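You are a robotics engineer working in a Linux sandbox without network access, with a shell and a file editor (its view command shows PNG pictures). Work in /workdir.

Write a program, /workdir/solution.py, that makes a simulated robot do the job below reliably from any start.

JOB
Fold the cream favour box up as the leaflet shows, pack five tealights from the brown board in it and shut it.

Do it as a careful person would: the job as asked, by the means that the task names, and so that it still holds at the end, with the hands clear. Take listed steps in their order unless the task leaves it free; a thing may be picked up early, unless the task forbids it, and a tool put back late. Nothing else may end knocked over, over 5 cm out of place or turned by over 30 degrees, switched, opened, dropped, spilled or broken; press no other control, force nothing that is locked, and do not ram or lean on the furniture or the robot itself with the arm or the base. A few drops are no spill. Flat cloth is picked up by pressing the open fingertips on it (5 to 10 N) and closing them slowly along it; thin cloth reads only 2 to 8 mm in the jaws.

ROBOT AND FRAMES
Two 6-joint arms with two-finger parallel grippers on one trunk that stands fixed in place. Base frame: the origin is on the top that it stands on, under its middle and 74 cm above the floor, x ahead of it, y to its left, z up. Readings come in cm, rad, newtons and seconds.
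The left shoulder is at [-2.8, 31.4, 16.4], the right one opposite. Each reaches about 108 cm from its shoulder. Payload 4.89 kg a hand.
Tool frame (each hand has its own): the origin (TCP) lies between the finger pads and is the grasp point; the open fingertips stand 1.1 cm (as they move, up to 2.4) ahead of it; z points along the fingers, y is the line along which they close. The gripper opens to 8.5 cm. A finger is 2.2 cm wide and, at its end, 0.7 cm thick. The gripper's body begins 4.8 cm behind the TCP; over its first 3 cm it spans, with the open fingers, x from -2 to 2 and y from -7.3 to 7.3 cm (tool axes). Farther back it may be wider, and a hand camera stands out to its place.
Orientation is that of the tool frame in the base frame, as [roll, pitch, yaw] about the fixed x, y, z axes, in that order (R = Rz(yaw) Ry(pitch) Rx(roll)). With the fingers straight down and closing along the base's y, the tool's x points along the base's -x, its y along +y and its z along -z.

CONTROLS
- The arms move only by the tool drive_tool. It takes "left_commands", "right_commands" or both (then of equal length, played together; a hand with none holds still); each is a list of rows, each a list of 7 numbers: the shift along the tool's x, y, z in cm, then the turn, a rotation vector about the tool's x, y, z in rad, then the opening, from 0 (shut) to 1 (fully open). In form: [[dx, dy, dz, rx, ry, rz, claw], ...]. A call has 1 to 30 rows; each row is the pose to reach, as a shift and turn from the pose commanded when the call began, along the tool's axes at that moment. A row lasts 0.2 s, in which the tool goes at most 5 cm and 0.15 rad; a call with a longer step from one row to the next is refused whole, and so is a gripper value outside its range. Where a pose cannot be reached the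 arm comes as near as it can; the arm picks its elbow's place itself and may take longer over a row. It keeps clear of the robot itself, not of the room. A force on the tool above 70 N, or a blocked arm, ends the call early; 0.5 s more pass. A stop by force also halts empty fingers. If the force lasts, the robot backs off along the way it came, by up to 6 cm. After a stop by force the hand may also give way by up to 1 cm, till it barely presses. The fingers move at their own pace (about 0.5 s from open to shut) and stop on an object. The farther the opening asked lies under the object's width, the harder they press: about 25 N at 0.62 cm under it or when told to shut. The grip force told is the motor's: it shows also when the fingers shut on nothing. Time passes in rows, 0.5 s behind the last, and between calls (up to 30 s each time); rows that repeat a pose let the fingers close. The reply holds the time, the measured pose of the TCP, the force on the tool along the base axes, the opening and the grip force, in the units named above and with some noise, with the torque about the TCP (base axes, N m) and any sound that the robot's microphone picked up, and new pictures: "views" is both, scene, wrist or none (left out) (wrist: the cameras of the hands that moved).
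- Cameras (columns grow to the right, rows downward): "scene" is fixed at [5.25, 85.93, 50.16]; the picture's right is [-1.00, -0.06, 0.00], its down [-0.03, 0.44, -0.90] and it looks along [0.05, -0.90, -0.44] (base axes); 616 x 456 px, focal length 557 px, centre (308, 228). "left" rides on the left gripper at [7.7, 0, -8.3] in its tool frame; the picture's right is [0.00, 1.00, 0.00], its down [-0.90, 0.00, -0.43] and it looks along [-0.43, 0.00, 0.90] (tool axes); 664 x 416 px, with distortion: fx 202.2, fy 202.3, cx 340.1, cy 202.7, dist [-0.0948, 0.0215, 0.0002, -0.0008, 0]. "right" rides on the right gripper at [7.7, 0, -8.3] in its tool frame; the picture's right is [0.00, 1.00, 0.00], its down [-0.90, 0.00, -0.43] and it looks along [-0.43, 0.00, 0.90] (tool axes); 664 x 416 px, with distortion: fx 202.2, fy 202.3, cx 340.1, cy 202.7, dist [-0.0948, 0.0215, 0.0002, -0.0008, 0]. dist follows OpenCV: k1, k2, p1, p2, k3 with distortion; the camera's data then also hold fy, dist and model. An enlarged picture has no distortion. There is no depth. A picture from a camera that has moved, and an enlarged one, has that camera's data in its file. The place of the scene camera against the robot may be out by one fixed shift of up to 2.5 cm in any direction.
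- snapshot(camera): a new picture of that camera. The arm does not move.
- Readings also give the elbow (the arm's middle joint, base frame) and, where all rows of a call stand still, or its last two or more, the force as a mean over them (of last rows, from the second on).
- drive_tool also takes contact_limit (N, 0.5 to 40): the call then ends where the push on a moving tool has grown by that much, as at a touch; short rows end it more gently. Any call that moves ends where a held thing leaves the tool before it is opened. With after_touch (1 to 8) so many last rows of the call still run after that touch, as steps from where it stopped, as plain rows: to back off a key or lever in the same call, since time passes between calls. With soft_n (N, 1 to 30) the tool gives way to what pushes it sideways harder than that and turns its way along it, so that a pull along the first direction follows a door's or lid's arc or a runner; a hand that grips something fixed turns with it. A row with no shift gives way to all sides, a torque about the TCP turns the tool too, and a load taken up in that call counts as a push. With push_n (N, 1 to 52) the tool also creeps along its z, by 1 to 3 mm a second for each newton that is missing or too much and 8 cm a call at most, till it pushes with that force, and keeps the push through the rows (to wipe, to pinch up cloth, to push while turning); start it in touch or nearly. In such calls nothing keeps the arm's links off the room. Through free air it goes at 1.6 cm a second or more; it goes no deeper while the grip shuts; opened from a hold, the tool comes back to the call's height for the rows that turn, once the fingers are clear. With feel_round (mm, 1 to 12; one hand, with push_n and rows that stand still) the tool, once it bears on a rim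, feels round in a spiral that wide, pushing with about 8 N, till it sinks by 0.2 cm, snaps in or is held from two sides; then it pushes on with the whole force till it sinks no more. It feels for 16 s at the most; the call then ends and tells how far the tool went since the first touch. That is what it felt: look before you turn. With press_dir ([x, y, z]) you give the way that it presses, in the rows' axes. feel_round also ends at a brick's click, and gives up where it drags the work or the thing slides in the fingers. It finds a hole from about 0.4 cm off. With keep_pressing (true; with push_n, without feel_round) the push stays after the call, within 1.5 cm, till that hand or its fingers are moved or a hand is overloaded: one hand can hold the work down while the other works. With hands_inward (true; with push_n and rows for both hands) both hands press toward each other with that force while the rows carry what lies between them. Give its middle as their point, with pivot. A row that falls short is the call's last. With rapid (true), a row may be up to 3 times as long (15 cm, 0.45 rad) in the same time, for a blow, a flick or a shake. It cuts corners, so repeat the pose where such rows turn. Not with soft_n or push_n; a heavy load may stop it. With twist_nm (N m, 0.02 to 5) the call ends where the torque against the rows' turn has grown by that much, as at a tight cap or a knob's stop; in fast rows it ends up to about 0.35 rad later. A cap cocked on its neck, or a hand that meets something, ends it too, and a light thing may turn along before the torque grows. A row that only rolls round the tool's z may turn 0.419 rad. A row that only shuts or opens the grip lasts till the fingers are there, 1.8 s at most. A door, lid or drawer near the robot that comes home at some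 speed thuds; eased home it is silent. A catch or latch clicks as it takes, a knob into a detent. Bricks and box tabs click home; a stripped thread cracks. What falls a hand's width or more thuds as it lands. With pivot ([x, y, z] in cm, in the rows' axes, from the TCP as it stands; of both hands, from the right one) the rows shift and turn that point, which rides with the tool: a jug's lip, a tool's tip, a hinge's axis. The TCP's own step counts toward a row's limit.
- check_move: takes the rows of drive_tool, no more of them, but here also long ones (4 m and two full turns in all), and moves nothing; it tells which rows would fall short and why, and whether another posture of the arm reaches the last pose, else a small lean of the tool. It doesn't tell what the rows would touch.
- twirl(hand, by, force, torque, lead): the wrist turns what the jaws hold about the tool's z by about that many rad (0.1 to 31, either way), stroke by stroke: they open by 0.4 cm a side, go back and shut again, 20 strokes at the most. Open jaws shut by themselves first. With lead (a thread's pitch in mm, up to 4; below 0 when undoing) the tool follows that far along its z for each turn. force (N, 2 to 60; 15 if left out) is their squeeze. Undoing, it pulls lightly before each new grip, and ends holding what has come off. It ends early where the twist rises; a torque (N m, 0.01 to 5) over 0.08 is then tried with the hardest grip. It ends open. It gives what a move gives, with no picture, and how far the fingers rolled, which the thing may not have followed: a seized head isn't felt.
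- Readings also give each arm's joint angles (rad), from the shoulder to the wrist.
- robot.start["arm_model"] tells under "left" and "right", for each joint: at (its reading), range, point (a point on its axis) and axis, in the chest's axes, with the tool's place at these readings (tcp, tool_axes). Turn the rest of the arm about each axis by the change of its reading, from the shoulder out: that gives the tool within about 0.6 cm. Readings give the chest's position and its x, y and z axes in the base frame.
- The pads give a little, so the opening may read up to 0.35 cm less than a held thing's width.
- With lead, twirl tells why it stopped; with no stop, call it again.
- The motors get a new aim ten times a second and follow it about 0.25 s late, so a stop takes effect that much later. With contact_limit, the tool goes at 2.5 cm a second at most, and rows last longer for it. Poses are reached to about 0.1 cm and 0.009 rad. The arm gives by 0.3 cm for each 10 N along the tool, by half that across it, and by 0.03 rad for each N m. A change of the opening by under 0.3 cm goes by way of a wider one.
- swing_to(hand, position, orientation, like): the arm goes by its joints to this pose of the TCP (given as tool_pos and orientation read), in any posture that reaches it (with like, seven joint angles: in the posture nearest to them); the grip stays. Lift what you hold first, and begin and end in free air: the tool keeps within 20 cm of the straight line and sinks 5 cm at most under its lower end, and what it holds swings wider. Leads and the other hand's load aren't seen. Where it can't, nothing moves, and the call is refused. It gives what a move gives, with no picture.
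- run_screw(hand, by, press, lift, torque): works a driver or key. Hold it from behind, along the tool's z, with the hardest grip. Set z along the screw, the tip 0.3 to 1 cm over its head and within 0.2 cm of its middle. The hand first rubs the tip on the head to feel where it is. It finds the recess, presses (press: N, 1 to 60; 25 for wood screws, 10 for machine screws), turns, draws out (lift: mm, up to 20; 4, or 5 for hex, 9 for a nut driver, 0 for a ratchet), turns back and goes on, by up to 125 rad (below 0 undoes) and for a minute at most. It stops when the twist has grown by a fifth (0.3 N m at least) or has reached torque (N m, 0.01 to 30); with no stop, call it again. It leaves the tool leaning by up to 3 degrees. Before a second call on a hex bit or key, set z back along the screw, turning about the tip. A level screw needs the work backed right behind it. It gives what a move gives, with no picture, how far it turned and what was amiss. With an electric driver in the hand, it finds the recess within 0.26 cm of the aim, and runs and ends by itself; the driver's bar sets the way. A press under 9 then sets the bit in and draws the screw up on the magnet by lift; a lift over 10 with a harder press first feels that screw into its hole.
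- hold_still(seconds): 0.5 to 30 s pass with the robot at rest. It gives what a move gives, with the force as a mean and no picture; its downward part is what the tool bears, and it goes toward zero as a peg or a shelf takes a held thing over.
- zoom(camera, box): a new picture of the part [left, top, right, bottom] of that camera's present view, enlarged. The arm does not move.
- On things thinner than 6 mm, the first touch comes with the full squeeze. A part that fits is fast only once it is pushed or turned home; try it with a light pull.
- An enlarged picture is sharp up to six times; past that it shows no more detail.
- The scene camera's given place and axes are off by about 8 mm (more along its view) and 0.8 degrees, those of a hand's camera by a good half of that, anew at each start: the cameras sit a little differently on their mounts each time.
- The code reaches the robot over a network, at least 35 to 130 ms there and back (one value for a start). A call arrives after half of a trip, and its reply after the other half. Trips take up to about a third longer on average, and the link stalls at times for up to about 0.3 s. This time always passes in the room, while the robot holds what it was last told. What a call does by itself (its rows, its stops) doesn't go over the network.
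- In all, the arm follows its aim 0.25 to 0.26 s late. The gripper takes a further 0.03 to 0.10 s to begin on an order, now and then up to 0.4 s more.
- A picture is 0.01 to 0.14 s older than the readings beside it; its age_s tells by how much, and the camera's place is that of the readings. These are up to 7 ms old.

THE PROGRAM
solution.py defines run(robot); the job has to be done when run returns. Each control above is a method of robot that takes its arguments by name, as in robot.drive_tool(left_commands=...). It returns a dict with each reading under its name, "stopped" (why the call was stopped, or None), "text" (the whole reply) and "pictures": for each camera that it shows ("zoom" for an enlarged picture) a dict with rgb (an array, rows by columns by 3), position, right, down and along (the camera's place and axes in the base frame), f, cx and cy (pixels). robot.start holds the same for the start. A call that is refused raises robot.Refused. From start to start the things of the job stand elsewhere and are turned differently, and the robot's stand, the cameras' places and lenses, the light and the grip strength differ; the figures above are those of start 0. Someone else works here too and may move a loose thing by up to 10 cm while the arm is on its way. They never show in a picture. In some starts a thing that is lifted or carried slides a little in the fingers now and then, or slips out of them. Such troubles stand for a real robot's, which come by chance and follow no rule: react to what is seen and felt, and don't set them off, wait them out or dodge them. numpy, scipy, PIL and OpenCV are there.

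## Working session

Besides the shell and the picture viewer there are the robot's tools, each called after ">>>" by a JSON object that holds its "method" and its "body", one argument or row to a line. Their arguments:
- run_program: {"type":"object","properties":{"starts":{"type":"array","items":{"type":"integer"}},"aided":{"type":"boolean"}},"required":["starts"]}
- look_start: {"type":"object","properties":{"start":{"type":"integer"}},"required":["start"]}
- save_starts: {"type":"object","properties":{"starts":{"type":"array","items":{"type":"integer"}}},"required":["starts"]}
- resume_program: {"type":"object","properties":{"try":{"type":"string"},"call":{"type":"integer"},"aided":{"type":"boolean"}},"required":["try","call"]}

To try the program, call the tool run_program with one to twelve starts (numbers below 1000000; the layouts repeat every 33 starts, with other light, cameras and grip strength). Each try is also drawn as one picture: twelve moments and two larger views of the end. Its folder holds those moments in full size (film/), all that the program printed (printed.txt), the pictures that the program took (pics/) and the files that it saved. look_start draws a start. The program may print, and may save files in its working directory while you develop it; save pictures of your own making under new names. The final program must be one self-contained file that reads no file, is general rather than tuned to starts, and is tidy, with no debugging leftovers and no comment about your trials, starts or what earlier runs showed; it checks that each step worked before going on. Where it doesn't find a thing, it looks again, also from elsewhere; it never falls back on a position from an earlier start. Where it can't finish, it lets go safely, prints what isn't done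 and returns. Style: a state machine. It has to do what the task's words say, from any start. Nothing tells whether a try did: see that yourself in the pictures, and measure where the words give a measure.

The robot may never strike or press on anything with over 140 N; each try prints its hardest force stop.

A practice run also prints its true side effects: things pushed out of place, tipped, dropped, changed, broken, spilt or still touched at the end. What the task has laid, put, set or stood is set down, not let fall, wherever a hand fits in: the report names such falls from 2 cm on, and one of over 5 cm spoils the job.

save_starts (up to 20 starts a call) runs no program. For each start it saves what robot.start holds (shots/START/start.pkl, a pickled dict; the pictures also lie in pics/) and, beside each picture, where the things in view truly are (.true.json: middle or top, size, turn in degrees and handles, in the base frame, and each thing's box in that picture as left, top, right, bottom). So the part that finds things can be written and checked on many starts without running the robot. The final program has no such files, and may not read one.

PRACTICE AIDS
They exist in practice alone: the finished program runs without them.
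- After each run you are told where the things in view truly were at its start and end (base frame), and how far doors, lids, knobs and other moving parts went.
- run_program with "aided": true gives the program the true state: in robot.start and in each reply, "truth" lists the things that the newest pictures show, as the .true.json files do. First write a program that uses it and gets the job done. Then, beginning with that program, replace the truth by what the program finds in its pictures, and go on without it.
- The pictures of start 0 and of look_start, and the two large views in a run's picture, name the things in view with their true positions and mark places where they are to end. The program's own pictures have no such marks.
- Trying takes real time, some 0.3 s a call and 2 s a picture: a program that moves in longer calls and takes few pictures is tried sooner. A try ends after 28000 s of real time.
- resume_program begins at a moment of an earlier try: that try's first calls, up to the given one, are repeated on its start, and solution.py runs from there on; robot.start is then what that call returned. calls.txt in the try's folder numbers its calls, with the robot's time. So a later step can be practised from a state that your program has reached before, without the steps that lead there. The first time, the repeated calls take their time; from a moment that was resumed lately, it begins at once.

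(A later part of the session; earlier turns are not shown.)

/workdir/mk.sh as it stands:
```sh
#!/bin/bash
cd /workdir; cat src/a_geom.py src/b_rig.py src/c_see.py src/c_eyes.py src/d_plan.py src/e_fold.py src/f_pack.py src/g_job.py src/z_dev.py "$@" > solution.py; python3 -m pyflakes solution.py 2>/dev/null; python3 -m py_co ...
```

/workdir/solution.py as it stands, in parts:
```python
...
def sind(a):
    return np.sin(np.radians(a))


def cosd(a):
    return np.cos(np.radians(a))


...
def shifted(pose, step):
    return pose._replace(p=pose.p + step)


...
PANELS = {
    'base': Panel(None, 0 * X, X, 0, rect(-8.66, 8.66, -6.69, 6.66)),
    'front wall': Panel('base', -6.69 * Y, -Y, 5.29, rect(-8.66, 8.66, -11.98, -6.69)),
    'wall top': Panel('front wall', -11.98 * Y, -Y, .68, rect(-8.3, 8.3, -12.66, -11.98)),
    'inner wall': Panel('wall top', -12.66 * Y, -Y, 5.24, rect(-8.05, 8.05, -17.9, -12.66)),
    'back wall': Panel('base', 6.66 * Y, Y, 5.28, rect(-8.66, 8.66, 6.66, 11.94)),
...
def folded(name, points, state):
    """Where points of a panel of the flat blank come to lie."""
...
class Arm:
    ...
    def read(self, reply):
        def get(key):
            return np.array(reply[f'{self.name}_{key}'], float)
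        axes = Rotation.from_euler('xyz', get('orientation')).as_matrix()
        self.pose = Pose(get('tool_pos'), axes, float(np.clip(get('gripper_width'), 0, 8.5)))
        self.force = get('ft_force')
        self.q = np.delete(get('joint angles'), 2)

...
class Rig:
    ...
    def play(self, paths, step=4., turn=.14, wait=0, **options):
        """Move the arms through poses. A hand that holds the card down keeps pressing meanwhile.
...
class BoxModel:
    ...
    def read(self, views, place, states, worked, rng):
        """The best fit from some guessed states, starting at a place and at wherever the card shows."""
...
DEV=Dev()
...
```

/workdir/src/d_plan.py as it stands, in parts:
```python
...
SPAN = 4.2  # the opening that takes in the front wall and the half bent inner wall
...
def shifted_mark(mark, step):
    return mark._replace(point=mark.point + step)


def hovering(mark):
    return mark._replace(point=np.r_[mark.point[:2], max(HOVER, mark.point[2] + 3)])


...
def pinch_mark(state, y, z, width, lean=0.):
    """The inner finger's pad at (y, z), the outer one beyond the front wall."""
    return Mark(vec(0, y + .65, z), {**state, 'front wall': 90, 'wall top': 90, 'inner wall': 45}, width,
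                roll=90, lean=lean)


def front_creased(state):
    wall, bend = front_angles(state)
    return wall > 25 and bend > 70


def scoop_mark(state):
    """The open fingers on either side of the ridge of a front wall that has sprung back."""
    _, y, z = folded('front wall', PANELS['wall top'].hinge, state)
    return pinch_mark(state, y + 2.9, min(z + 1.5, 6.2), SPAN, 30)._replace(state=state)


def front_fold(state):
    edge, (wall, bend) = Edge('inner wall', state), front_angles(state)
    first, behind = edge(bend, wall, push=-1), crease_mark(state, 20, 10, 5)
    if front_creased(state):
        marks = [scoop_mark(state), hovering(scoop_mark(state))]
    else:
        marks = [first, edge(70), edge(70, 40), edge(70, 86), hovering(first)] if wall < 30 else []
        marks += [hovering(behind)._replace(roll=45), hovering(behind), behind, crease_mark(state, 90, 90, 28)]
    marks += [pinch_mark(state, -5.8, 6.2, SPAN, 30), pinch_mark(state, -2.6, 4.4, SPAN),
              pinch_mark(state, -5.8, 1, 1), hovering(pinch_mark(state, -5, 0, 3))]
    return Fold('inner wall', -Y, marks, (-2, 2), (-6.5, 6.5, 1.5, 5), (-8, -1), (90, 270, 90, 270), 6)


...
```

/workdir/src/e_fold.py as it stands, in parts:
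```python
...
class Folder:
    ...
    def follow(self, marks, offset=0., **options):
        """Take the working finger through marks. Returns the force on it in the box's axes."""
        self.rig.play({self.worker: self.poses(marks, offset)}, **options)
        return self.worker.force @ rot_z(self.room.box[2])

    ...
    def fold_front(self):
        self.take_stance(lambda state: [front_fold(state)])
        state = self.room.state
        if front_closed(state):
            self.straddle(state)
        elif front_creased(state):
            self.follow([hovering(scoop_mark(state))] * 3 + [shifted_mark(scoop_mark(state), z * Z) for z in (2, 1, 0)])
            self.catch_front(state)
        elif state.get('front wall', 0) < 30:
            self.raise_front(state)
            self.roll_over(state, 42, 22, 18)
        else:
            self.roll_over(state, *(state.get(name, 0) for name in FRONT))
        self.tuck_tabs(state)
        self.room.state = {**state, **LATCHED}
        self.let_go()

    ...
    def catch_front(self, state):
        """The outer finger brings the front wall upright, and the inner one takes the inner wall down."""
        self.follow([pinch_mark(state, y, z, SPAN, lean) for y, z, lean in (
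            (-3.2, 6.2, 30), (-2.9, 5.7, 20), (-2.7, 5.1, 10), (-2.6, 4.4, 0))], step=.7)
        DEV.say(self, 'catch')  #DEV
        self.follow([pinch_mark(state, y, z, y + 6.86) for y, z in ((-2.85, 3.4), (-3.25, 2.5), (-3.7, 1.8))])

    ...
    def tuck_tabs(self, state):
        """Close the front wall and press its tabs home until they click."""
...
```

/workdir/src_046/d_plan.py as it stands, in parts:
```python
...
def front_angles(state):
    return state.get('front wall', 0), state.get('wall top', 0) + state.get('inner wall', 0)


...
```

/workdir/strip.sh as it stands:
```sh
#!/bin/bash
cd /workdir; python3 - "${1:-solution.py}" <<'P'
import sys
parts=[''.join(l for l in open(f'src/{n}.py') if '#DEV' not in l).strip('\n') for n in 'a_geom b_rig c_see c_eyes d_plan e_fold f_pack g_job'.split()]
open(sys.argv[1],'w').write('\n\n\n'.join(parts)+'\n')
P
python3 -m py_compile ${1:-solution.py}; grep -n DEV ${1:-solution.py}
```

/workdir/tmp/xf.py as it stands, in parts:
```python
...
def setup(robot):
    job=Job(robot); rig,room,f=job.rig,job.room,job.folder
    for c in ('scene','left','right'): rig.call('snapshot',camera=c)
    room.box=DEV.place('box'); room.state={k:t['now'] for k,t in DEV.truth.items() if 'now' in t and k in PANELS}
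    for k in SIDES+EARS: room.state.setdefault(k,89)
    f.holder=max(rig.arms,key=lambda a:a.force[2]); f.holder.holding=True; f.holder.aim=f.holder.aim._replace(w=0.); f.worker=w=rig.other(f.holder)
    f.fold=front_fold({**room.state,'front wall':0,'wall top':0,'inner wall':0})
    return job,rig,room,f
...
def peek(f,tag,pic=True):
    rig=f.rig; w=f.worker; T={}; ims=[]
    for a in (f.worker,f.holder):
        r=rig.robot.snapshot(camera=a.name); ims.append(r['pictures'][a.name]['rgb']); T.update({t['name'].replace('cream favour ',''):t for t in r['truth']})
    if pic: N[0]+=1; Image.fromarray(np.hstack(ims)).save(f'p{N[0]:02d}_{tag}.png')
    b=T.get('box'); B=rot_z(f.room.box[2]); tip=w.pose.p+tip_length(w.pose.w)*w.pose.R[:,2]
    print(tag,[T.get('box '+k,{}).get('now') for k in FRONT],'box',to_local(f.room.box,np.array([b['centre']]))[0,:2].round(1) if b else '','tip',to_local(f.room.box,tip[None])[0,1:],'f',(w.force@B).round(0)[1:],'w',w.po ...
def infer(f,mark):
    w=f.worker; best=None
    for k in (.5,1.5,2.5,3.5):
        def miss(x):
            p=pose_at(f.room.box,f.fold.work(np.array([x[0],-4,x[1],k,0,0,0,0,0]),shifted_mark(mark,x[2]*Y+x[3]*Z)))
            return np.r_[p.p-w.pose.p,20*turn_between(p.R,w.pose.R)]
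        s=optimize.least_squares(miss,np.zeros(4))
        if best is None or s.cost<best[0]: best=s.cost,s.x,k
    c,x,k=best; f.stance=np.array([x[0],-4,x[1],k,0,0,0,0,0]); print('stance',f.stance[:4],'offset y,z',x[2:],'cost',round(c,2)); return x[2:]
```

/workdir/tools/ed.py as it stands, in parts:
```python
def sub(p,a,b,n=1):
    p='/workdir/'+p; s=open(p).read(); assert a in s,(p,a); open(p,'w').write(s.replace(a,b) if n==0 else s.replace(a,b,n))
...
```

```bash
cd /workdir; python3 - <<'P'
exec(open('tools/ed.py').read())
s=open('src/d_plan.py').read()
a=s.index('def scoop_mark'); b=s.index('def front_fold')
s=s[:a]+'''def scoop_marks(state):
    """For a front wall that has sprung back: the inner finger tips the inner wall over, until the outer
    finger is behind the ridge."""
    _, y, z = folded('front wall', PANELS['wall top'].hinge, state)
    return [pinch_mark(state, y - .65 + 3.8 * cosd(slope), min(z, 4.7) + 3.8 * sind(slope), SPAN, 30)._replace(state=state)
            for slope in np.linspace(max(210 - sum(front_angles(state)), 55), 23, 7)]


'''+s[b:]
s=s.replace("marks = [scoop_mark(state), hovering(scoop_mark(state))]","marks = scoop_marks(state)[::3] + [hovering(scoop_marks(state)[0])]")
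s=s.replace("return wall > 25 and bend > 70","return wall > 18 and bend > 70")
open('src/d_plan.py','w').write(s)
sub('src/e_fold.py',"self.follow([hovering(scoop_mark(state))] * 3 + [shifted_mark(scoop_mark(state), z * Z) for z in (2, 1, 0)])","self.follow(scoop_marks(state), step=1.)")
sub('tmp/xf.py',"miss,np.zeros(4))","miss,np.array([0,-10.,0,0]))")
P
cat > tmp/x4.py <<'P'
def run(robot):
    job,rig,room,f=setup(robot); state=room.state
    DEV.say=lambda f,tag: peek(f,tag)
    f.worker.aim=f.worker.aim._replace(w=SPAN)
    infer(f,hovering(scoop_marks(state)[-1]))
    rig.play({f.worker:[shifted(f.worker.aim,4*Z)]}); f.follow([hovering(scoop_marks(state)[0])],wait=1); peek(f,'start')
    f.follow(scoop_marks(state)[:4], step=1.); peek(f,'half')
    f.follow(scoop_marks(state)[4:], step=1.); peek(f,'scoop')
    f.catch_front(state)
    f.tuck_tabs(state); print(rig.sounds); peek(f,'end')
P
./mk.sh tmp/xf.py tmp/x4.py; grep -n "scoop_mark\b" solution.py
```

```text
(no output)
```

>>> {"method": "resume_program", "body": {
  "try": "071_start2021",
  "call": 245,
  "aided": true
}}

```text
start 2021: the program ran to its end; ended at 586 s after 39 calls; force stops 0; side effects: favour is still touched; picture: runs/078_start2021/film.png
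truly, at the start (base frame, cm): cream favour box middle [9.5, 24.8, 0.2], turned -178.0 degrees; tealight middle [12.3, -27.8, 1.9], turned -33.0 degrees; cream favour box inside top [9.5, 24.7, 0.3], turned -178.0 degrees; tealight middle [16.7, -19.7, 1.9], turned 1.0 degrees; tealight middle [12.1, -11.8, 1.9], turned 18.0 degrees; tealight middle [21.3, -27.6, 1.9], turned -16.0 degrees; tealight middle [21.1, -11.6, 1.9], turned 35.0 degrees; box leaflet middle [41.9, 22.4, 13.3], turned -86.0 degrees; cream favour box left lid wing middle [20.4, 6.8, 0.2], turned to 0.0 degrees (shut 90.0, open 0.0)
truly, at the end (base frame, cm): cream favour box middle [11.2, 15.0, 0.1], turned 132.0 degrees; cream favour box inside top [11.0, 14.9, 0.3], turned 132.0 degrees; tealight middle [12.1, -11.8, 1.9], turned 18.0 degrees; tealight middle [21.1, -11.6, 1.9], turned 35.0 degrees; cream favour box right back ear middle [2.5, 15.0, 2.8], turned to 86.6 degrees (shut 90.0, open 0.0); cream favour box back wall middle [4.2, 8.8, 0.2], turned to 0.3 degrees (shut 90.0, open 0.0); cream favour box right side middle [5.4, 21.5, 2.8], turned to 90.0 degrees (shut 90.0, open 0.0); cream favour box wall top middle [15.9, 19.2, 5.5], turned to 84.2 degrees (shut 90.0, open 0.0); cream favour box left back ear middle [10.1, 6.4, 2.8], turned to 85.7 degrees (shut 90.0, open 0.0); cream favour box inner wall middle [15.6, 19.0, 2.9], turned to 95.0 degrees (shut 90.0, open 0.0); cream favour box front wall middle [16.1, 19.4, 2.8], turned to 89.5 degrees (shut 90.0, open 0.0); cream favour box right front ear middle [12.1, 23.5, 2.8], turned to 89.6 degrees (shut 90.0, open 0.0); cream favour box left side middle [16.9, 8.5, 2.8], turned to 90.0 degrees (shut 90.0, open 0.0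); cream favour box lid middle [-2.4, 2.9, 0.2], turned to -0.2 degrees (shut 90.0, open 0.0); cream favour box right lid wing middle [-9.4, 10.3, 0.2], turned to 0.2 degrees (shut 90.0, open 0.0); cream favour box left lid wing middle [4.2, -4.8, 0.2], turned to 0.0 degrees (shut 90.0, open 0.0)
truly, parts that move: cream favour box left lid wing turns from 90 (shut) to 0 (open) degrees: 0 at the start, 0 to 0 on the way, 0 at the end; cream favour box right back ear turns from 90 (shut) to 0 (open) degrees: 86.6 at the start, 86.6 to 86.6 on the way, 86.6 at the end; cream favour box inner wall turns from 90 (shut) to 0 (open) degrees: 7.3 at the start, 3.6 to 109.3 on the way, 95 at the end; cream favour box wall top turns from 90 (shut) to 0 (open) degrees: 73.7 at the start, 50.1 to 100.9 on the way, 84.2 at the end; cream favour box back wall turns from 90 (shut) to 0 (open) degrees: 0.2 at the start, 0.2 to 0.3 on the way, 0.3 at the end; cream favour box right side turns from 90 (shut) to 0 (open) degrees: 89.7 at the start, 89.7 to 90 on the way, 90 at the end; cream favour box front wall turns from 90 (shut) to 0 (open) degrees: 38.2 at the start, 38.2 to 90.5 on the way, 89.5 at the end; cream favour box left back ear turns from 90 (shut) to 0 (open) degrees: 85.7 at the start, 85.7 to 85.7 on the way, 85.7 at the end
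stance [ -2.14  -4.   -16.77   1.5 ] offset y,z [-0.45 -0.34] cost 0.0
start [44.4, 50.1, 3.6] box [0. 0.] tip [-13.33   9.42] f [1. 1.] w 4.21 4.2
half [56.2, 54.1, 3.6] box [0. 0.] tip [-11.15   5.73] f [ 0. -0.] w 4.21 4.2
scoop [59.7, 100.9, 7.2] box [0. 0.] tip [-9.82  4.48] f [-3.  7.] w 4.21 4.2
catch [90.5, 93.8, 8.2] box [-0.   0.1] tip [-4.59  5.06] f [-3.  1.] w 4.21 4.2
low [90.4, 97.9, 55.7] box [-0.   0.1] tip [-5.35  2.  ] f [2. 3.] w 2.69 2.66
shut [90.0, 70.9, 109.3] box [-0.1  0.1] tip [-6.25  2.29] f [-1.  2.] w 0.94 0.0
down [89.9, 71.9, 108.3] box [-0.1  0.1] tip [-6.25  2.28] f [ 4. 16.] w 0.97 0.65
loose [89.6, 77.3, 101.7] box [-0.1  0.1] tip [-6.22  1.71] f [0. 0.] w 2.72 2.7
home [89.4, 83.6, 95.6] box [-0.1  0.1] tip [-5.97  5.89] f [ 8. 20.] w 0.0 0.0
heard: click, click
end [89.5, 84.2, 95.0] box [-0.1  0.1] tip [-4.88 10.96] f [0. 1.] w 0.0 0.0
```

```bash
cd /workdir; ./strip.sh; wc -l solution.py; rm -rf src_079; cp -r src src_079; cp solution.py tmp/final_079.py; diff tmp/final_071.py solution.py
```

```text
2098 solution.py
1395c1395
<     return wall > 25 and bend > 70
---
>     return wall > 18 and bend > 70
1398,1399c1398,1400
< def scoop_mark(state):
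<     """The open fingers on either side of the ridge of a front wall that has sprung back."""
---
> def scoop_marks(state):
>     """For a front wall that has sprung back: the inner finger tips the inner wall over, until the outer
>     finger is behind the ridge."""
1401c1402,1403
<     return pinch_mark(state, y + 2.9, min(z + 1.5, 6.2), SPAN, 30)._replace(state=state)
---
>     return [pinch_mark(state, y - .65 + 3.8 * cosd(slope), min(z, 4.7) + 3.8 * sind(slope), SPAN, 30)._replace(state=state)
>             for slope in np.linspace(max(210 - sum(front_angles(state)), 55), 23, 7)]
1408c1410
<         marks = [scoop_mark(state), hovering(scoop_mark(state))]
---
>         marks = scoop_marks(state)[::3] + [hovering(scoop_marks(state)[0])]
1644c1646
<             self.follow([hovering(scoop_mark(state))] * 3 + [shifted_mark(scoop_mark(state), z * Z) for z in (2, 1, 0)])
---
>             self.follow(scoop_marks(state), step=1.)
1664c1666,1667
<         self.follow([behind._replace(roll=roll, width=0.) for roll in range(0, 91, 15)])
---
>         self.follow([behind._replace(roll=roll, width=0.) for roll in range(0, 91, 15)], wait=1)
>         self.worker.aim = self.worker.pose._replace(w=0.)
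1674,1676c1677
<         for y, wait in ((-5.95, 1), (-5.6, 8)):
<             self.follow([pinch_mark(state, y, 6.05, 0.)], step=.4, wait=2)
<             self.follow([pinch_mark(state, -5.9, 4.5, 0.)], step=.4, wait=wait)
---
>         self.square_top(state)
1680a1682,1698
> 
>     def square_top(self, state):
>         """Press the wall's top flat. If it stays steep and pushes the fingers back, they lack leverage:
>         the box has slid away from them, so they press again farther in."""
>         def press(y, z, wait):
>             return self.follow([pinch_mark(state, y, z, 0.)], step=.4, wait=wait) @ self.fold.out
> 
>         press(-5.95, 6.05, 2)
>         for _ in range(2):
>             press(-5.85, 4.5, 1)
>             push = press(-5.6, 6.05, 2)
>             if push < 2.8:
>                 break
>             press(-5.6, 7.6, 0)
>             self.room.box = self.room.box + rot_z(self.room.box[2]) @ (.6 * Y)
>             press(-5.85, 7.6, 0)
>         press(-5.85, 4.5, 8)
```

>>> {"method": "run_program", "body": {
  "starts": [2025,2026,2027,2028,2029,2030,2031,2032,2033,2034,2035,2036]
}}

```text
start 2025: the program ran to its end; ended at 1011 s after 476 calls; force stops 0; side effects: none; picture: runs/079_start2025/film.png
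truly, at the start (base frame, cm): cream favour box middle [9.2, 20.9, 0.2], turned 158.0 degrees; tealight middle [12.5, -21.9, 1.9], turned -109.0 degrees; cream favour box inside top [9.2, 20.8, 0.3], turned 158.0 degrees; tealight middle [30.3, -26.5, 1.9], turned -41.0 degrees; tealight middle [28.0, -17.8, 1.9], turned -58.0 degrees; tealight middle [21.4, -24.2, 1.9], turned -75.0 degrees; tealight middle [14.8, -30.6, 1.9], turned -92.0 degrees; box leaflet middle [42.7, 15.6, 13.3], turned -99.0 degrees; brown board middle [21.4, -24.2, 0.5], turned -75.0 degrees; cream favour box left back ear middle [16.2, 8.1, 0.2], turned to 0.0 degrees (shut 90.0, open 0.0); cream favour box left side middle [19.7, 16.6, 0.2], turned to -0.0 degrees (shut 90.0, open 0.0)
truly, at the end (base frame, cm): cream favour box middle [19.8, 6.0, 0.2], turned -5.0 degrees; cream favour box wall top middle [19.3, -0.4, 5.5], turned to 84.4 degrees (shut 90.0, open 0.0); cream favour box front wall middle [19.2, -0.7, 2.8], turned to 89.5 degrees (shut 90.0, open 0.0); cream favour box inner wall middle [19.3, 0.0, 2.9], turned to 94.8 degrees (shut 90.0, open 0.0); cream favour box lid flap middle [19.3, 0.5, 3.2], turned to 87.0 degrees (shut 90.0, open 0.0); cream favour box lid middle [19.9, 6.7, 5.4], turned to 92.7 degrees (shut 90.0, open 0.0); cream favour box right lid wing middle [27.8, 5.7, 3.5], turned to 98.1 degrees (shut 90.0, open 0.0); cream favour box right side middle [28.4, 5.2, 2.8], turned to 90.0 degrees (shut 90.0, open 0.0); cream favour box left side middle [11.2, 6.7, 2.8], turned to 89.9 degrees (shut 90.0, open 0.0); brown board middle [21.4, -24.2, 0.5], turned -75.0 degrees; cream favour box back wall middle [20.4, 12.7, 2.8], turned to 87.7 degrees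 (shut 90.0, open 0.0); box leaflet middle [42.7, 15.6, 13.3], turned -99.0 degrees
truly, parts that move: cream favour box left back ear turns from 90 (shut) to 0 (open) degrees: 0 at the start, -60.6 to 145.8 on the way, 86.5 at the end; cream favour box left side turns from 90 (shut) to 0 (open) degrees: -0 at the start, -0 to 155.4 on the way, 89.9 at the end; cream favour box back wall turns from 90 (shut) to 0 (open) degrees: -0 at the start, -0.7 to 90.5 on the way, 87.7 at the end; cream favour box lid turns from 90 (shut) to 0 (open) degrees: -0 at the start, -0 to 92.7 on the way, 92.7 at the end; cream favour box right back ear turns from 90 (shut) to 0 (open) degrees: 0 at the start, -47 to 149.6 on the way, 89.5 at the end; cream favour box right side turns from 90 (shut) to 0 (open) degrees: -0 at the start, -0 to 151.4 on the way, 90 at the end; cream favour box left lid wing turns from 90 (shut) to 0 (open) degrees: 0 at the start, 0 to 158.8 on the way, 94.7 at the end; cream favour box front wall turns from 90 (shut) to 0 (open) degrees: -0 at the start, -0.2 to 90.6 on the way, 89.5 at the end
pack: a tealight has moved
The box is folded, packed and shut.

start 2026: the program ran to its end; ended at 967 s after 448 calls; force stops 0; side effects: none; picture: runs/079_start2026/film.png
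truly, at the start (base frame, cm): cream favour box middle [10.6, 17.2, 0.2], turned 156.0 degrees; tealight middle [24.1, -26.3, 1.9], turned -59.0 degrees; cream favour box inside top [10.5, 17.1, 0.3], turned 156.0 degrees; tealight middle [16.3, -21.3, 1.9], turned -93.0 degrees; tealight middle [8.1, -25.4, 1.9], turned -110.0 degrees; tealight middle [24.5, -17.3, 1.9], turned -76.0 degrees; tealight middle [8.6, -16.4, 1.9], turned -127.0 degrees; box leaflet middle [45.1, 1.5, 13.3], turned -85.0 degrees; cream favour box left back ear middle [17.2, 4.2, 0.2], turned to 0.0 degrees (shut 90.0, open 0.0); cream favour box left side middle [21.0, 12.7, 0.2], turned to -0.0 degrees (shut 90.0, open 0.0); cream favour box left front ear middle [24.7, 21.1, 0.2], turned to -0.0 degrees (shut 90.0, open 0.0); cream favour box left lid wing middle [12.5, -3.7, 0.2], turned to 0.0 degrees (shut 90.0, open 0.0); brown board middle [16.3, -21.3, 0.5], turned -93.0 degrees
truly, at the end (base frame, cm): cream favour box middle [23.3, 6.3, 0.2], turned 8.0 degrees; cream favour box wall top middle [24.2, 0.0, 5.5], turned to 81.1 degrees (shut 90.0, open 0.0); cream favour box front wall middle [24.2, -0.4, 2.8], turned to 89.5 degrees (shut 90.0, open 0.0); cream favour box inner wall middle [24.1, 0.3, 2.9], turned to 98.1 degrees (shut 90.0, open 0.0); cream favour box lid flap middle [24.1, 0.8, 3.1], turned to 86.7 degrees (shut 90.0, open 0.0); cream favour box lid middle [23.2, 7.0, 5.4], turned to 93.1 degrees (shut 90.0, open 0.0); cream favour box right lid wing middle [31.1, 7.8, 3.4], turned to 96.1 degrees (shut 90.0, open 0.0); cream favour box right side middle [31.8, 7.5, 2.8], turned to 89.8 degrees (shut 90.0, open 0.0); cream favour box left lid wing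 middle [15.2, 5.5, 3.4], turned to 94.6 degrees (shut 90.0, open 0.0); cream favour box left side middle [14.7, 5.0, 2.8], turned to 90.1 degrees (shut 90.0, open 0.0); box leaflet middle [45.1, 1.5, 13.3], turned -85.0 degrees; brown board middle [16.3, -21.3, 0.5], turned -93.0 degrees; cream favour box back wall middle [22.3, 12.9, 2.8], turned to 87.7 degrees (shut 90.0, open 0.0)
truly, parts that move: cream favour box left back ear turns from 90 (shut) to 0 (open) degrees: 0 at the start, -57.7 to 150.5 on the way, 87.9 at the end; cream favour box left side turns from 90 (shut) to 0 (open) degrees: -0 at the start, -0 to 154.5 on the way, 90.1 at the end; cream favour box left front ear turns from 90 (shut) to 0 (open) degrees: -0 at the start, -57.7 to 149 on the way, 89.6 at the end; cream favour box left lid wing turns from 90 (shut) to 0 (open) degrees: 0 at the start, 0 to 160.3 on the way, 94.6 at the end; cream favour box back wall turns from 90 (shut) to 0 (open) degrees: -0 at the start, -0.7 to 90.5 on the way, 87.7 at the end; cream favour box lid turns from 90 (shut) to 0 (open) degrees: -0 at the start, -1.1 to 93.2 on the way, 93.1 at the end; cream favour box right back ear turns from 90 (shut) to 0 (open) degrees: 0 at the start, -44.1 to 150.1 on the way, 90 at the end; cream favour box right side turns from 90 (shut) to 0 (open) degrees: -0 at the start, -0 to 150.7 on the way, 89.8 at the end
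The box is folded, packed and shut.

start 2027: the program ran to its end; ended at 1001 s after 466 calls; force stops 0; side effects: none; picture: runs/079_start2027/film.png
truly, at the start (base frame, cm): cream favour box middle [17.9, -19.0, 0.2], turned -3.0 degrees; tealight middle [8.1, 26.5, 1.9], turned 113.0 degrees; cream favour box inside top [17.9, -18.9, 0.3], turned -3.0 degrees; tealight middle [23.8, 23.5, 1.9], turned 62.0 degrees; tealight middle [15.1, 20.6, 1.9], turned 79.0 degrees; tealight middle [6.4, 17.7, 1.9], turned 96.0 degrees; tealight middle [22.1, 14.7, 1.9], turned 45.0 degrees; cream favour box right lid wing middle [29.1, -1.2, 0.2], turned to 0.0 degrees (shut 90.0, open 0.0); cream favour box right back ear middle [29.7, -10.4, 0.2], turned to 0.0 degrees (shut 90.0, open 0.0); cream favour box lid flap middle [19.4, 7.4, 0.2], turned to 0.0 degrees (shut 90.0, open 0.0); cream favour box lid middle [18.9, -0.9, 0.2], turned to -0.0 degrees (shut 90.0, open 0.0); cream favour box right side middle [29.2, -19.7, 0.2], turned to -0.0 degrees (shut 90.0, open 0.0); cream favour box back wall middle [18.4, -9.7, 0.2], turned to -0.0 degrees (shut 90.0, open 0.0); brown board middle [15.1, 20.6, 0.5], turned 79.0 degrees; large taped parcel middle [30.0, 83.0, 9.0], turned 178.0 degrees
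truly, at the end (base frame, cm): cream favour box middle [21.9, 0.9, 0.2], turned -171.0 degrees; tealight middle [27.0, -1.2, 1.3], turned -151.0 degrees; tealight middle [21.2, -2.1, 1.3], turned 78.0 degrees; tealight middle [17.3, -0.2, 1.3], turned 169.0 degrees; cream favour box wall top middle [20.9, 7.2, 5.4], turned to 92.7 degrees (shut 90.0, open 0.0); cream favour box front wall middle [20.9, 7.5, 2.8], turned to 89.5 degrees (shut 90.0, open 0.0); cream favour box inner wall middle [21.0, 6.8, 2.8], turned to 86.6 degrees (shut 90.0, open 0.0); cream favour box lid flap middle [21.0, 6.4, 2.9], turned to 86.1 degrees (shut 90.0, open 0.0); brown board middle [15.1, 20.6, 0.5], turned 79.0 degrees; cream favour box lid middle [22.0, 0.2, 5.3], turned to 93.7 degrees (shut 90.0, open 0.0); cream favour box left lid wing middle [29.9, 1.7, 3.3], turned to 94.9 degrees (shut 90.0, open 0.0); cream favour box left side middle [30.4, 2.2, 2.8], turned to 90.1 degrees (shut 90.0, open 0.0); cream favour box right lid wing middle [13.9, -0.8, 3.3], turned to 93.5 degrees (shut 90.0, open 0.0); cream favour box right side middle [13.3, -0.4, 2.8], turned to 89.7 degrees (shut 90.0, open 0.0); cream favour box left back ear middle [28.5, -4.5, 2.8], turned to 89.5 degrees (shut 90.0, open 0.0); cream favour box back wall middle [22.9, -5.8, 2.8], turned to 87.7 degrees (shut 90.0, open 0.0)
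truly, parts that move: cream favour box right lid wing turns from 90 (shut) to 0 (open) degrees: 0 at the start, 0 to 157.2 on the way, 93.5 at the end; cream favour box right back ear turns from 90 (shut) to 0 (open) degrees: 0 at the start, -34.5 to 148.3 on the way, 87.2 at the end; cream favour box lid flap turns from 90 (shut) to 0 (open) degrees: 0 at the start, 0 to 126.3 on the way, 86.1 at the end; cream favour box lid turns from 90 (shut) to 0 (open) degrees: -0 at the start, -1 to 94 on the way, 93.7 at the end; cream favour box right side turns from 90 (shut) to 0 (open) degrees: -0 at the start, -0 to 148.4 on the way, 89.7 at the end; cream favour box back wall turns from 90 (shut) to 0 (open) degrees: -0 at the start, -1.1 to 90.5 on the way, 87.7 at the end; cream favour box left side turns from 90 (shut) to 0 (open) degrees: -0 at the start, -0 to 155.8 on the way, 90.1 at the end; cream favour box front wall turns from 90 (shut) to 0 (open) degrees: -0 at the start, -0.1 to 90.5 on the way, 89.5 at the end
The box is folded, packed and shut.

start 2028: the program ran to its end; ended at 1026 s after 479 calls; force stops 0; side effects: none; picture: runs/079_start2028/film.png
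truly, at the start (base frame, cm): cream favour box middle [9.0, 24.0, 0.2], turned 156.0 degrees; tealight middle [11.6, -9.1, 1.9], turned 8.0 degrees; cream favour box inside top [8.9, 23.8, 0.3], turned 156.0 degrees; tealight middle [20.5, -10.5, 1.9], turned 25.0 degrees; tealight middle [9.1, -24.9, 1.9], turned -43.0 degrees; tealight middle [14.8, -17.7, 1.9], turned -9.0 degrees; tealight middle [18.0, -26.3, 1.9], turned -26.0 degrees; box leaflet middle [46.3, 10.9, 13.3], turned -75.0 degrees; brown board middle [14.8, -17.7, 0.5], turned -9.0 degrees
truly, at the end (base frame, cm): cream favour box middle [25.6, 3.8, 0.2], turned 11.0 degrees; cream favour box wall top middle [26.8, -2.4, 5.5], turned to 85.9 degrees (shut 90.0, open 0.0); cream favour box front wall middle [26.9, -2.8, 2.8], turned to 89.5 degrees (shut 90.0, open 0.0); cream favour box inner wall middle [26.7, -2.1, 2.9], turned to 93.3 degrees (shut 90.0, open 0.0); cream favour box lid flap middle [26.7, -1.6, 3.1], turned to 86.8 degrees (shut 90.0, open 0.0); cream favour box lid middle [25.5, 4.5, 5.4], turned to 93.0 degrees (shut 90.0, open 0.0); cream favour box right lid wing middle [33.3, 5.7, 3.4], turned to 98.2 degrees (shut 90.0, open 0.0); cream favour box right side middle [34.1, 5.4, 2.8], turned to 89.9 degrees (shut 90.0, open 0.0); cream favour box left lid wing middle [17.7, 2.8, 3.4], turned to 96.5 degrees (shut 90.0, open 0.0); cream favour box left side middle [17.1, 2.2, 2.8], turned to 89.9 degrees (shut 90.0, open 0.0); brown board middle [14.8, -17.7, 0.5], turned -9.0 degrees; cream favour box back wall middle [24.4, 10.5, 2.8], turned to 87.7 degrees (shut 90.0, open 0.0); box leaflet middle [46.3, 10.9, 13.3], turned -75.0 degrees
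truly, parts that move: cream favour box back wall turns from 90 (shut) to 0 (open) degrees: -0 at the start, -0.7 to 90.5 on the way, 87.7 at the end; cream favour box left back ear turns from 90 (shut) to 0 (open) degrees: 0 at the start, -57.2 to 145.1 on the way, 86 at the end; cream favour box left side turns from 90 (shut) to 0 (open) degrees: -0 at the start, -0 to 154.4 on the way, 89.9 at the end; cream favour box lid turns from 90 (shut) to 0 (open) degrees: -0 at the start, -0.3 to 93.1 on the way, 93 at the end; cream favour box right back ear turns from 90 (shut) to 0 (open) degrees: 0 at the start, -56.4 to 150.1 on the way, 89.5 at the end; cream favour box right side turns from 90 (shut) to 0 (open) degrees: -0 at the start, -0 to 154.1 on the way, 89.9 at the end; cream favour box left lid wing turns from 90 (shut) to 0 (open) degrees: 0 at the start, 0 to 163 on the way, 96.5 at the end; cream favour box front wall turns from 90 (shut) to 0 (open) degrees: -0 at the start, -0.1 to 90.5 on the way, 89.5 at the end
The box is folded, packed and shut.

start 2029: the program ran to its end; ended at 1047 s after 487 calls; force stops 0; side effects: none; picture: runs/079_start2029/film.png
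truly, at the start (base frame, cm): cream favour box middle [9.1, -20.8, 0.2], turned 6.0 degrees; tealight middle [22.2, 26.2, 1.9], turned 71.0 degrees; cream favour box inside top [9.1, -20.6, 0.3], turned 6.0 degrees; tealight middle [5.9, 17.7, 1.9], turned 105.0 degrees; tealight middle [14.0, 21.9, 1.9], turned 88.0 degrees; tealight middle [21.9, 17.2, 1.9], turned 54.0 degrees; brown board middle [14.0, 21.9, 0.5], turned 88.0 degrees; cream favour box right lid wing middle [17.3, -1.4, 0.2], turned to 0.0 degrees (shut 90.0, open 0.0); cream favour box right back ear middle [19.4, -10.4, 0.2], turned to 0.0 degrees (shut 90.0, open 0.0); large taped parcel middle [30.0, 83.0, 9.0], turned 178.0 degrees; cream favour box right side middle [20.4, -19.6, 0.2], turned to -0.0 degrees (shut 90.0, open 0.0)
truly, at the end (base frame, cm): cream favour box middle [21.0, 5.5, 0.2], turned -179.0 degrees; tealight middle [19.8, 7.6, 1.3], turned 111.0 degrees; tealight middle [26.2, 2.8, 1.3], turned 99.0 degrees; tealight middle [20.1, 2.6, 1.3], turned 94.0 degrees; tealight middle [16.2, 5.4, 1.3], turned -173.0 degrees; cream favour box lid middle [21.0, 4.8, 5.4], turned to 93.0 degrees (shut 90.0, open 0.0); cream favour box wall top middle [20.9, 11.8, 5.5], turned to 87.0 degrees (shut 90.0, open 0.0); cream favour box left lid wing middle [29.0, 5.2, 3.4], turned to 96.4 degrees (shut 90.0, open 0.0); cream favour box left back ear middle [26.8, -0.7, 2.8], turned to 89.5 degrees (shut 90.0, open 0.0); cream favour box back wall middle [21.1, -1.3, 2.8], turned to 87.7 degrees (shut 90.0, open 0.0); cream favour box left side middle [29.7, 5.6, 2.8], turned to 89.9 degrees (shut 90.0, open 0.0); cream favour box lid flap middle [20.9, 11.0, 3.1], turned to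 86.7 degrees (shut 90.0, open 0.0); cream favour box inner wall middle [20.9, 11.5, 2.9], turned to 92.3 degrees (shut 90.0, open 0.0); cream favour box front wall middle [20.9, 12.2, 2.8], turned to 89.5 degrees (shut 90.0, open 0.0); cream favour box right lid wing middle [13.1, 4.9, 3.4], turned to 97.5 degrees (shut 90.0, open 0.0); cream favour box right back ear middle [15.4, -1.0, 2.8], turned to 89.5 degrees (shut 90.0, open 0.0)
truly, parts that move: cream favour box right lid wing turns from 90 (shut) to 0 (open) degrees: 0 at the start, 0 to 163.4 on the way, 97.5 at the end; cream favour box right back ear turns from 90 (shut) to 0 (open) degrees: 0 at the start, -54.6 to 146.7 on the way, 89.5 at the end; cream favour box right side turns from 90 (shut) to 0 (open) degrees: -0 at the start, -0 to 154 on the way, 90.4 at the end; cream favour box back wall turns from 90 (shut) to 0 (open) degrees: -0 at the start, -0.8 to 90.5 on the way, 87.7 at the end; cream favour box front wall turns from 90 (shut) to 0 (open) degrees: -0 at the start, -0.2 to 90.6 on the way, 89.5 at the end; cream favour box left side turns from 90 (shut) to 0 (open) degrees: -0 at the start, -0 to 154.1 on the way, 89.9 at the end; cream favour box wall top turns from 90 (shut) to 0 (open) degrees: -0 at the start, -0 to 97.4 on the way, 87 at the end; cream favour box left back ear turns from 90 (shut) to 0 (open) degrees: 0 at the start, -53.5 to 150.1 on the way, 89.5 at the end
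The box is folded, packed and shut.

start 2030: the program ran to its end; ended at 1028 s after 479 calls; force stops 0; side effects: none; picture: runs/079_start2030/film.png
truly, at the start (base frame, cm): cream favour box middle [20.5, 19.9, 0.2], turned 19.0 degrees; tealight middle [19.5, -22.5, 1.9], turned -9.0 degrees; cream favour box inside top [20.5, 20.1, 0.3], turned 19.0 degrees; tealight middle [12.7, -8.0, 1.9], turned 42.0 degrees; tealight middle [20.8, -4.2, 1.9], turned 59.0 degrees; tealight middle [27.7, -18.7, 1.9], turned 8.0 degrees; tealight middle [20.2, -13.4, 1.9], turned 25.0 degrees; box leaflet middle [47.2, 11.7, 13.3], turned -88.0 degrees; cream favour box right front ear middle [34.2, 14.8, 0.2], turned to -0.0 degrees (shut 90.0, open 0.0); cream favour box right side middle [31.2, 23.6, 0.2], turned to -0.0 degrees (shut 90.0, open 0.0); cream favour box inner wall middle [25.4, 5.5, 0.2], turned to 0.0 degrees (shut 90.0, open 0.0); cream favour box wall top middle [24.5, 8.3, 0.2], turned to -0.0 degrees (shut 90.0, open 0.0); cream favour box front wall middle [23.5, 11.1, 0.2], turned to -0.0 degrees (shut 90.0, open 0.0); cream favour box right back ear middle [28.2, 32.4, 0.2], turned to 0.0 degrees (shut 90.0, open 0.0)
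truly, at the end (base frame, cm): cream favour box middle [27.5, 10.5, 0.2], turned 80.0 degrees; cream favour box wall top middle [33.7, 9.4, 5.5], turned to 87.7 degrees (shut 90.0, open 0.0); cream favour box left front ear middle [32.7, 3.7, 2.8], turned to 89.6 degrees (shut 90.0, open 0.0); box leaflet middle [47.2, 11.7, 13.3], turned -88.0 degrees; cream favour box front wall middle [34.1, 9.3, 2.8], turned to 89.5 degrees (shut 90.0, open 0.0); cream favour box inner wall middle [33.4, 9.4, 2.9], turned to 91.5 degrees (shut 90.0, open 0.0); cream favour box lid flap middle [32.9, 9.5, 3.0], turned to 86.2 degrees (shut 90.0, open 0.0); cream favour box lid middle [26.8, 10.6, 5.3], turned to 93.6 degrees (shut 90.0, open 0.0); cream favour box left lid wing middle [25.6, 2.7, 3.4], turned to 95.6 degrees (shut 90.0, open 0.0); cream favour box left side middle [26.0, 2.0, 2.8], turned to 89.7 degrees (shut 90.0, open 0.0); cream favour box right side middle [29.0, 19.0, 2.8], turned to 90.0 degrees (shut 90.0, open 0.0); cream favour box back wall middle [20.8, 11.7, 2.8], turned to 87.7 degrees (shut 90.0, open 0.0); brown board middle [20.2, -13.4, 0.5], turned 25.0 degrees
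truly, parts that move: cream favour box right front ear turns from 90 (shut) to 0 (open) degrees: -0 at the start, -59.1 to 149.1 on the way, 89.6 at the end; cream favour box right side turns from 90 (shut) to 0 (open) degrees: -0 at the start, -0 to 155 on the way, 90 at the end; cream favour box inner wall turns from 90 (shut) to 0 (open) degrees: 0 at the start, 0 to 109.3 on the way, 91.5 at the end; cream favour box wall top turns from 90 (shut) to 0 (open) degrees: -0 at the start, -0 to 98.1 on the way, 87.7 at the end; cream favour box front wall turns from 90 (shut) to 0 (open) degrees: -0 at the start, -0.1 to 90.6 on the way, 89.5 at the end; cream favour box right back ear turns from 90 (shut) to 0 (open) degrees: 0 at the start, -59.1 to 147.6 on the way, 87.3 at the end; cream favour box back wall turns from 90 (shut) to 0 (open) degrees: -0 at the start, -0.5 to 90.5 on the way, 87.7 at the end; cream favour box left side turns from 90 (shut) to 0 (open) degrees: -0 at the start, -0 to 155.5 on the way, 89.7 at the end
The box is folded, packed and shut.

start 2031: the program ran to its end; ended at 1023 s after 472 calls; force stops 0; side effects: none; picture: runs/079_start2031/film.png
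truly, at the start (base frame, cm): cream favour box middle [12.3, 22.2, 0.2], turned -142.0 degrees; tealight middle [28.5, -26.5, 1.9], turned -18.0 degrees; tealight middle [24.2, -18.3, 1.9], turned -1.0 degrees; tealight middle [19.9, -10.2, 1.9], turned 16.0 degrees; tealight middle [28.9, -10.5, 1.9], turned 33.0 degrees; tealight middle [19.5, -26.2, 1.9], turned -35.0 degrees; box leaflet middle [48.3, 4.6, 13.3], turned -100.0 degrees; cream favour box left lid wing middle [31.6, 13.8, 0.2], turned to 0.0 degrees (shut 90.0, open 0.0); cream favour box lid flap middle [28.5, 1.3, 0.2], turned to 0.0 degrees (shut 90.0, open 0.0); cream favour box lid middle [23.4, 7.9, 0.2], turned to -0.0 degrees (shut 90.0, open 0.0); cream favour box left back ear middle [26.9, 21.8, 0.2], turned to 0.0 degrees (shut 90.0, open 0.0)
truly, at the end (base frame, cm): cream favour box middle [24.6, 4.7, 0.2], turned 13.0 degrees; cream favour box wall top middle [26.0, -1.5, 5.5], turned to 80.8 degrees (shut 90.0, open 0.0); cream favour box front wall middle [26.1, -1.8, 2.8], turned to 89.5 degrees (shut 90.0, open 0.0); cream favour box inner wall middle [25.9, -1.1, 2.9], turned to 98.3 degrees (shut 90.0, open 0.0); cream favour box lid middle [24.4, 5.4, 5.3], turned to 93.4 degrees (shut 90.0, open 0.0); brown board middle [24.2, -18.3, 0.5], turned -1.0 degrees; cream favour box right lid wing middle [32.2, 7.0, 3.4], turned to 97.4 degrees (shut 90.0, open 0.0); cream favour box right side middle [33.0, 6.7, 2.8], turned to 90.1 degrees (shut 90.0, open 0.0); cream favour box left side middle [16.1, 2.7, 2.8], turned to 89.8 degrees (shut 90.0, open 0.0); cream favour box back wall middle [23.0, 11.3, 2.8], turned to 87.7 degrees (shut 90.0, open 0.0); box leaflet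 middle [48.3, 4.6, 13.3], turned -100.0 degrees
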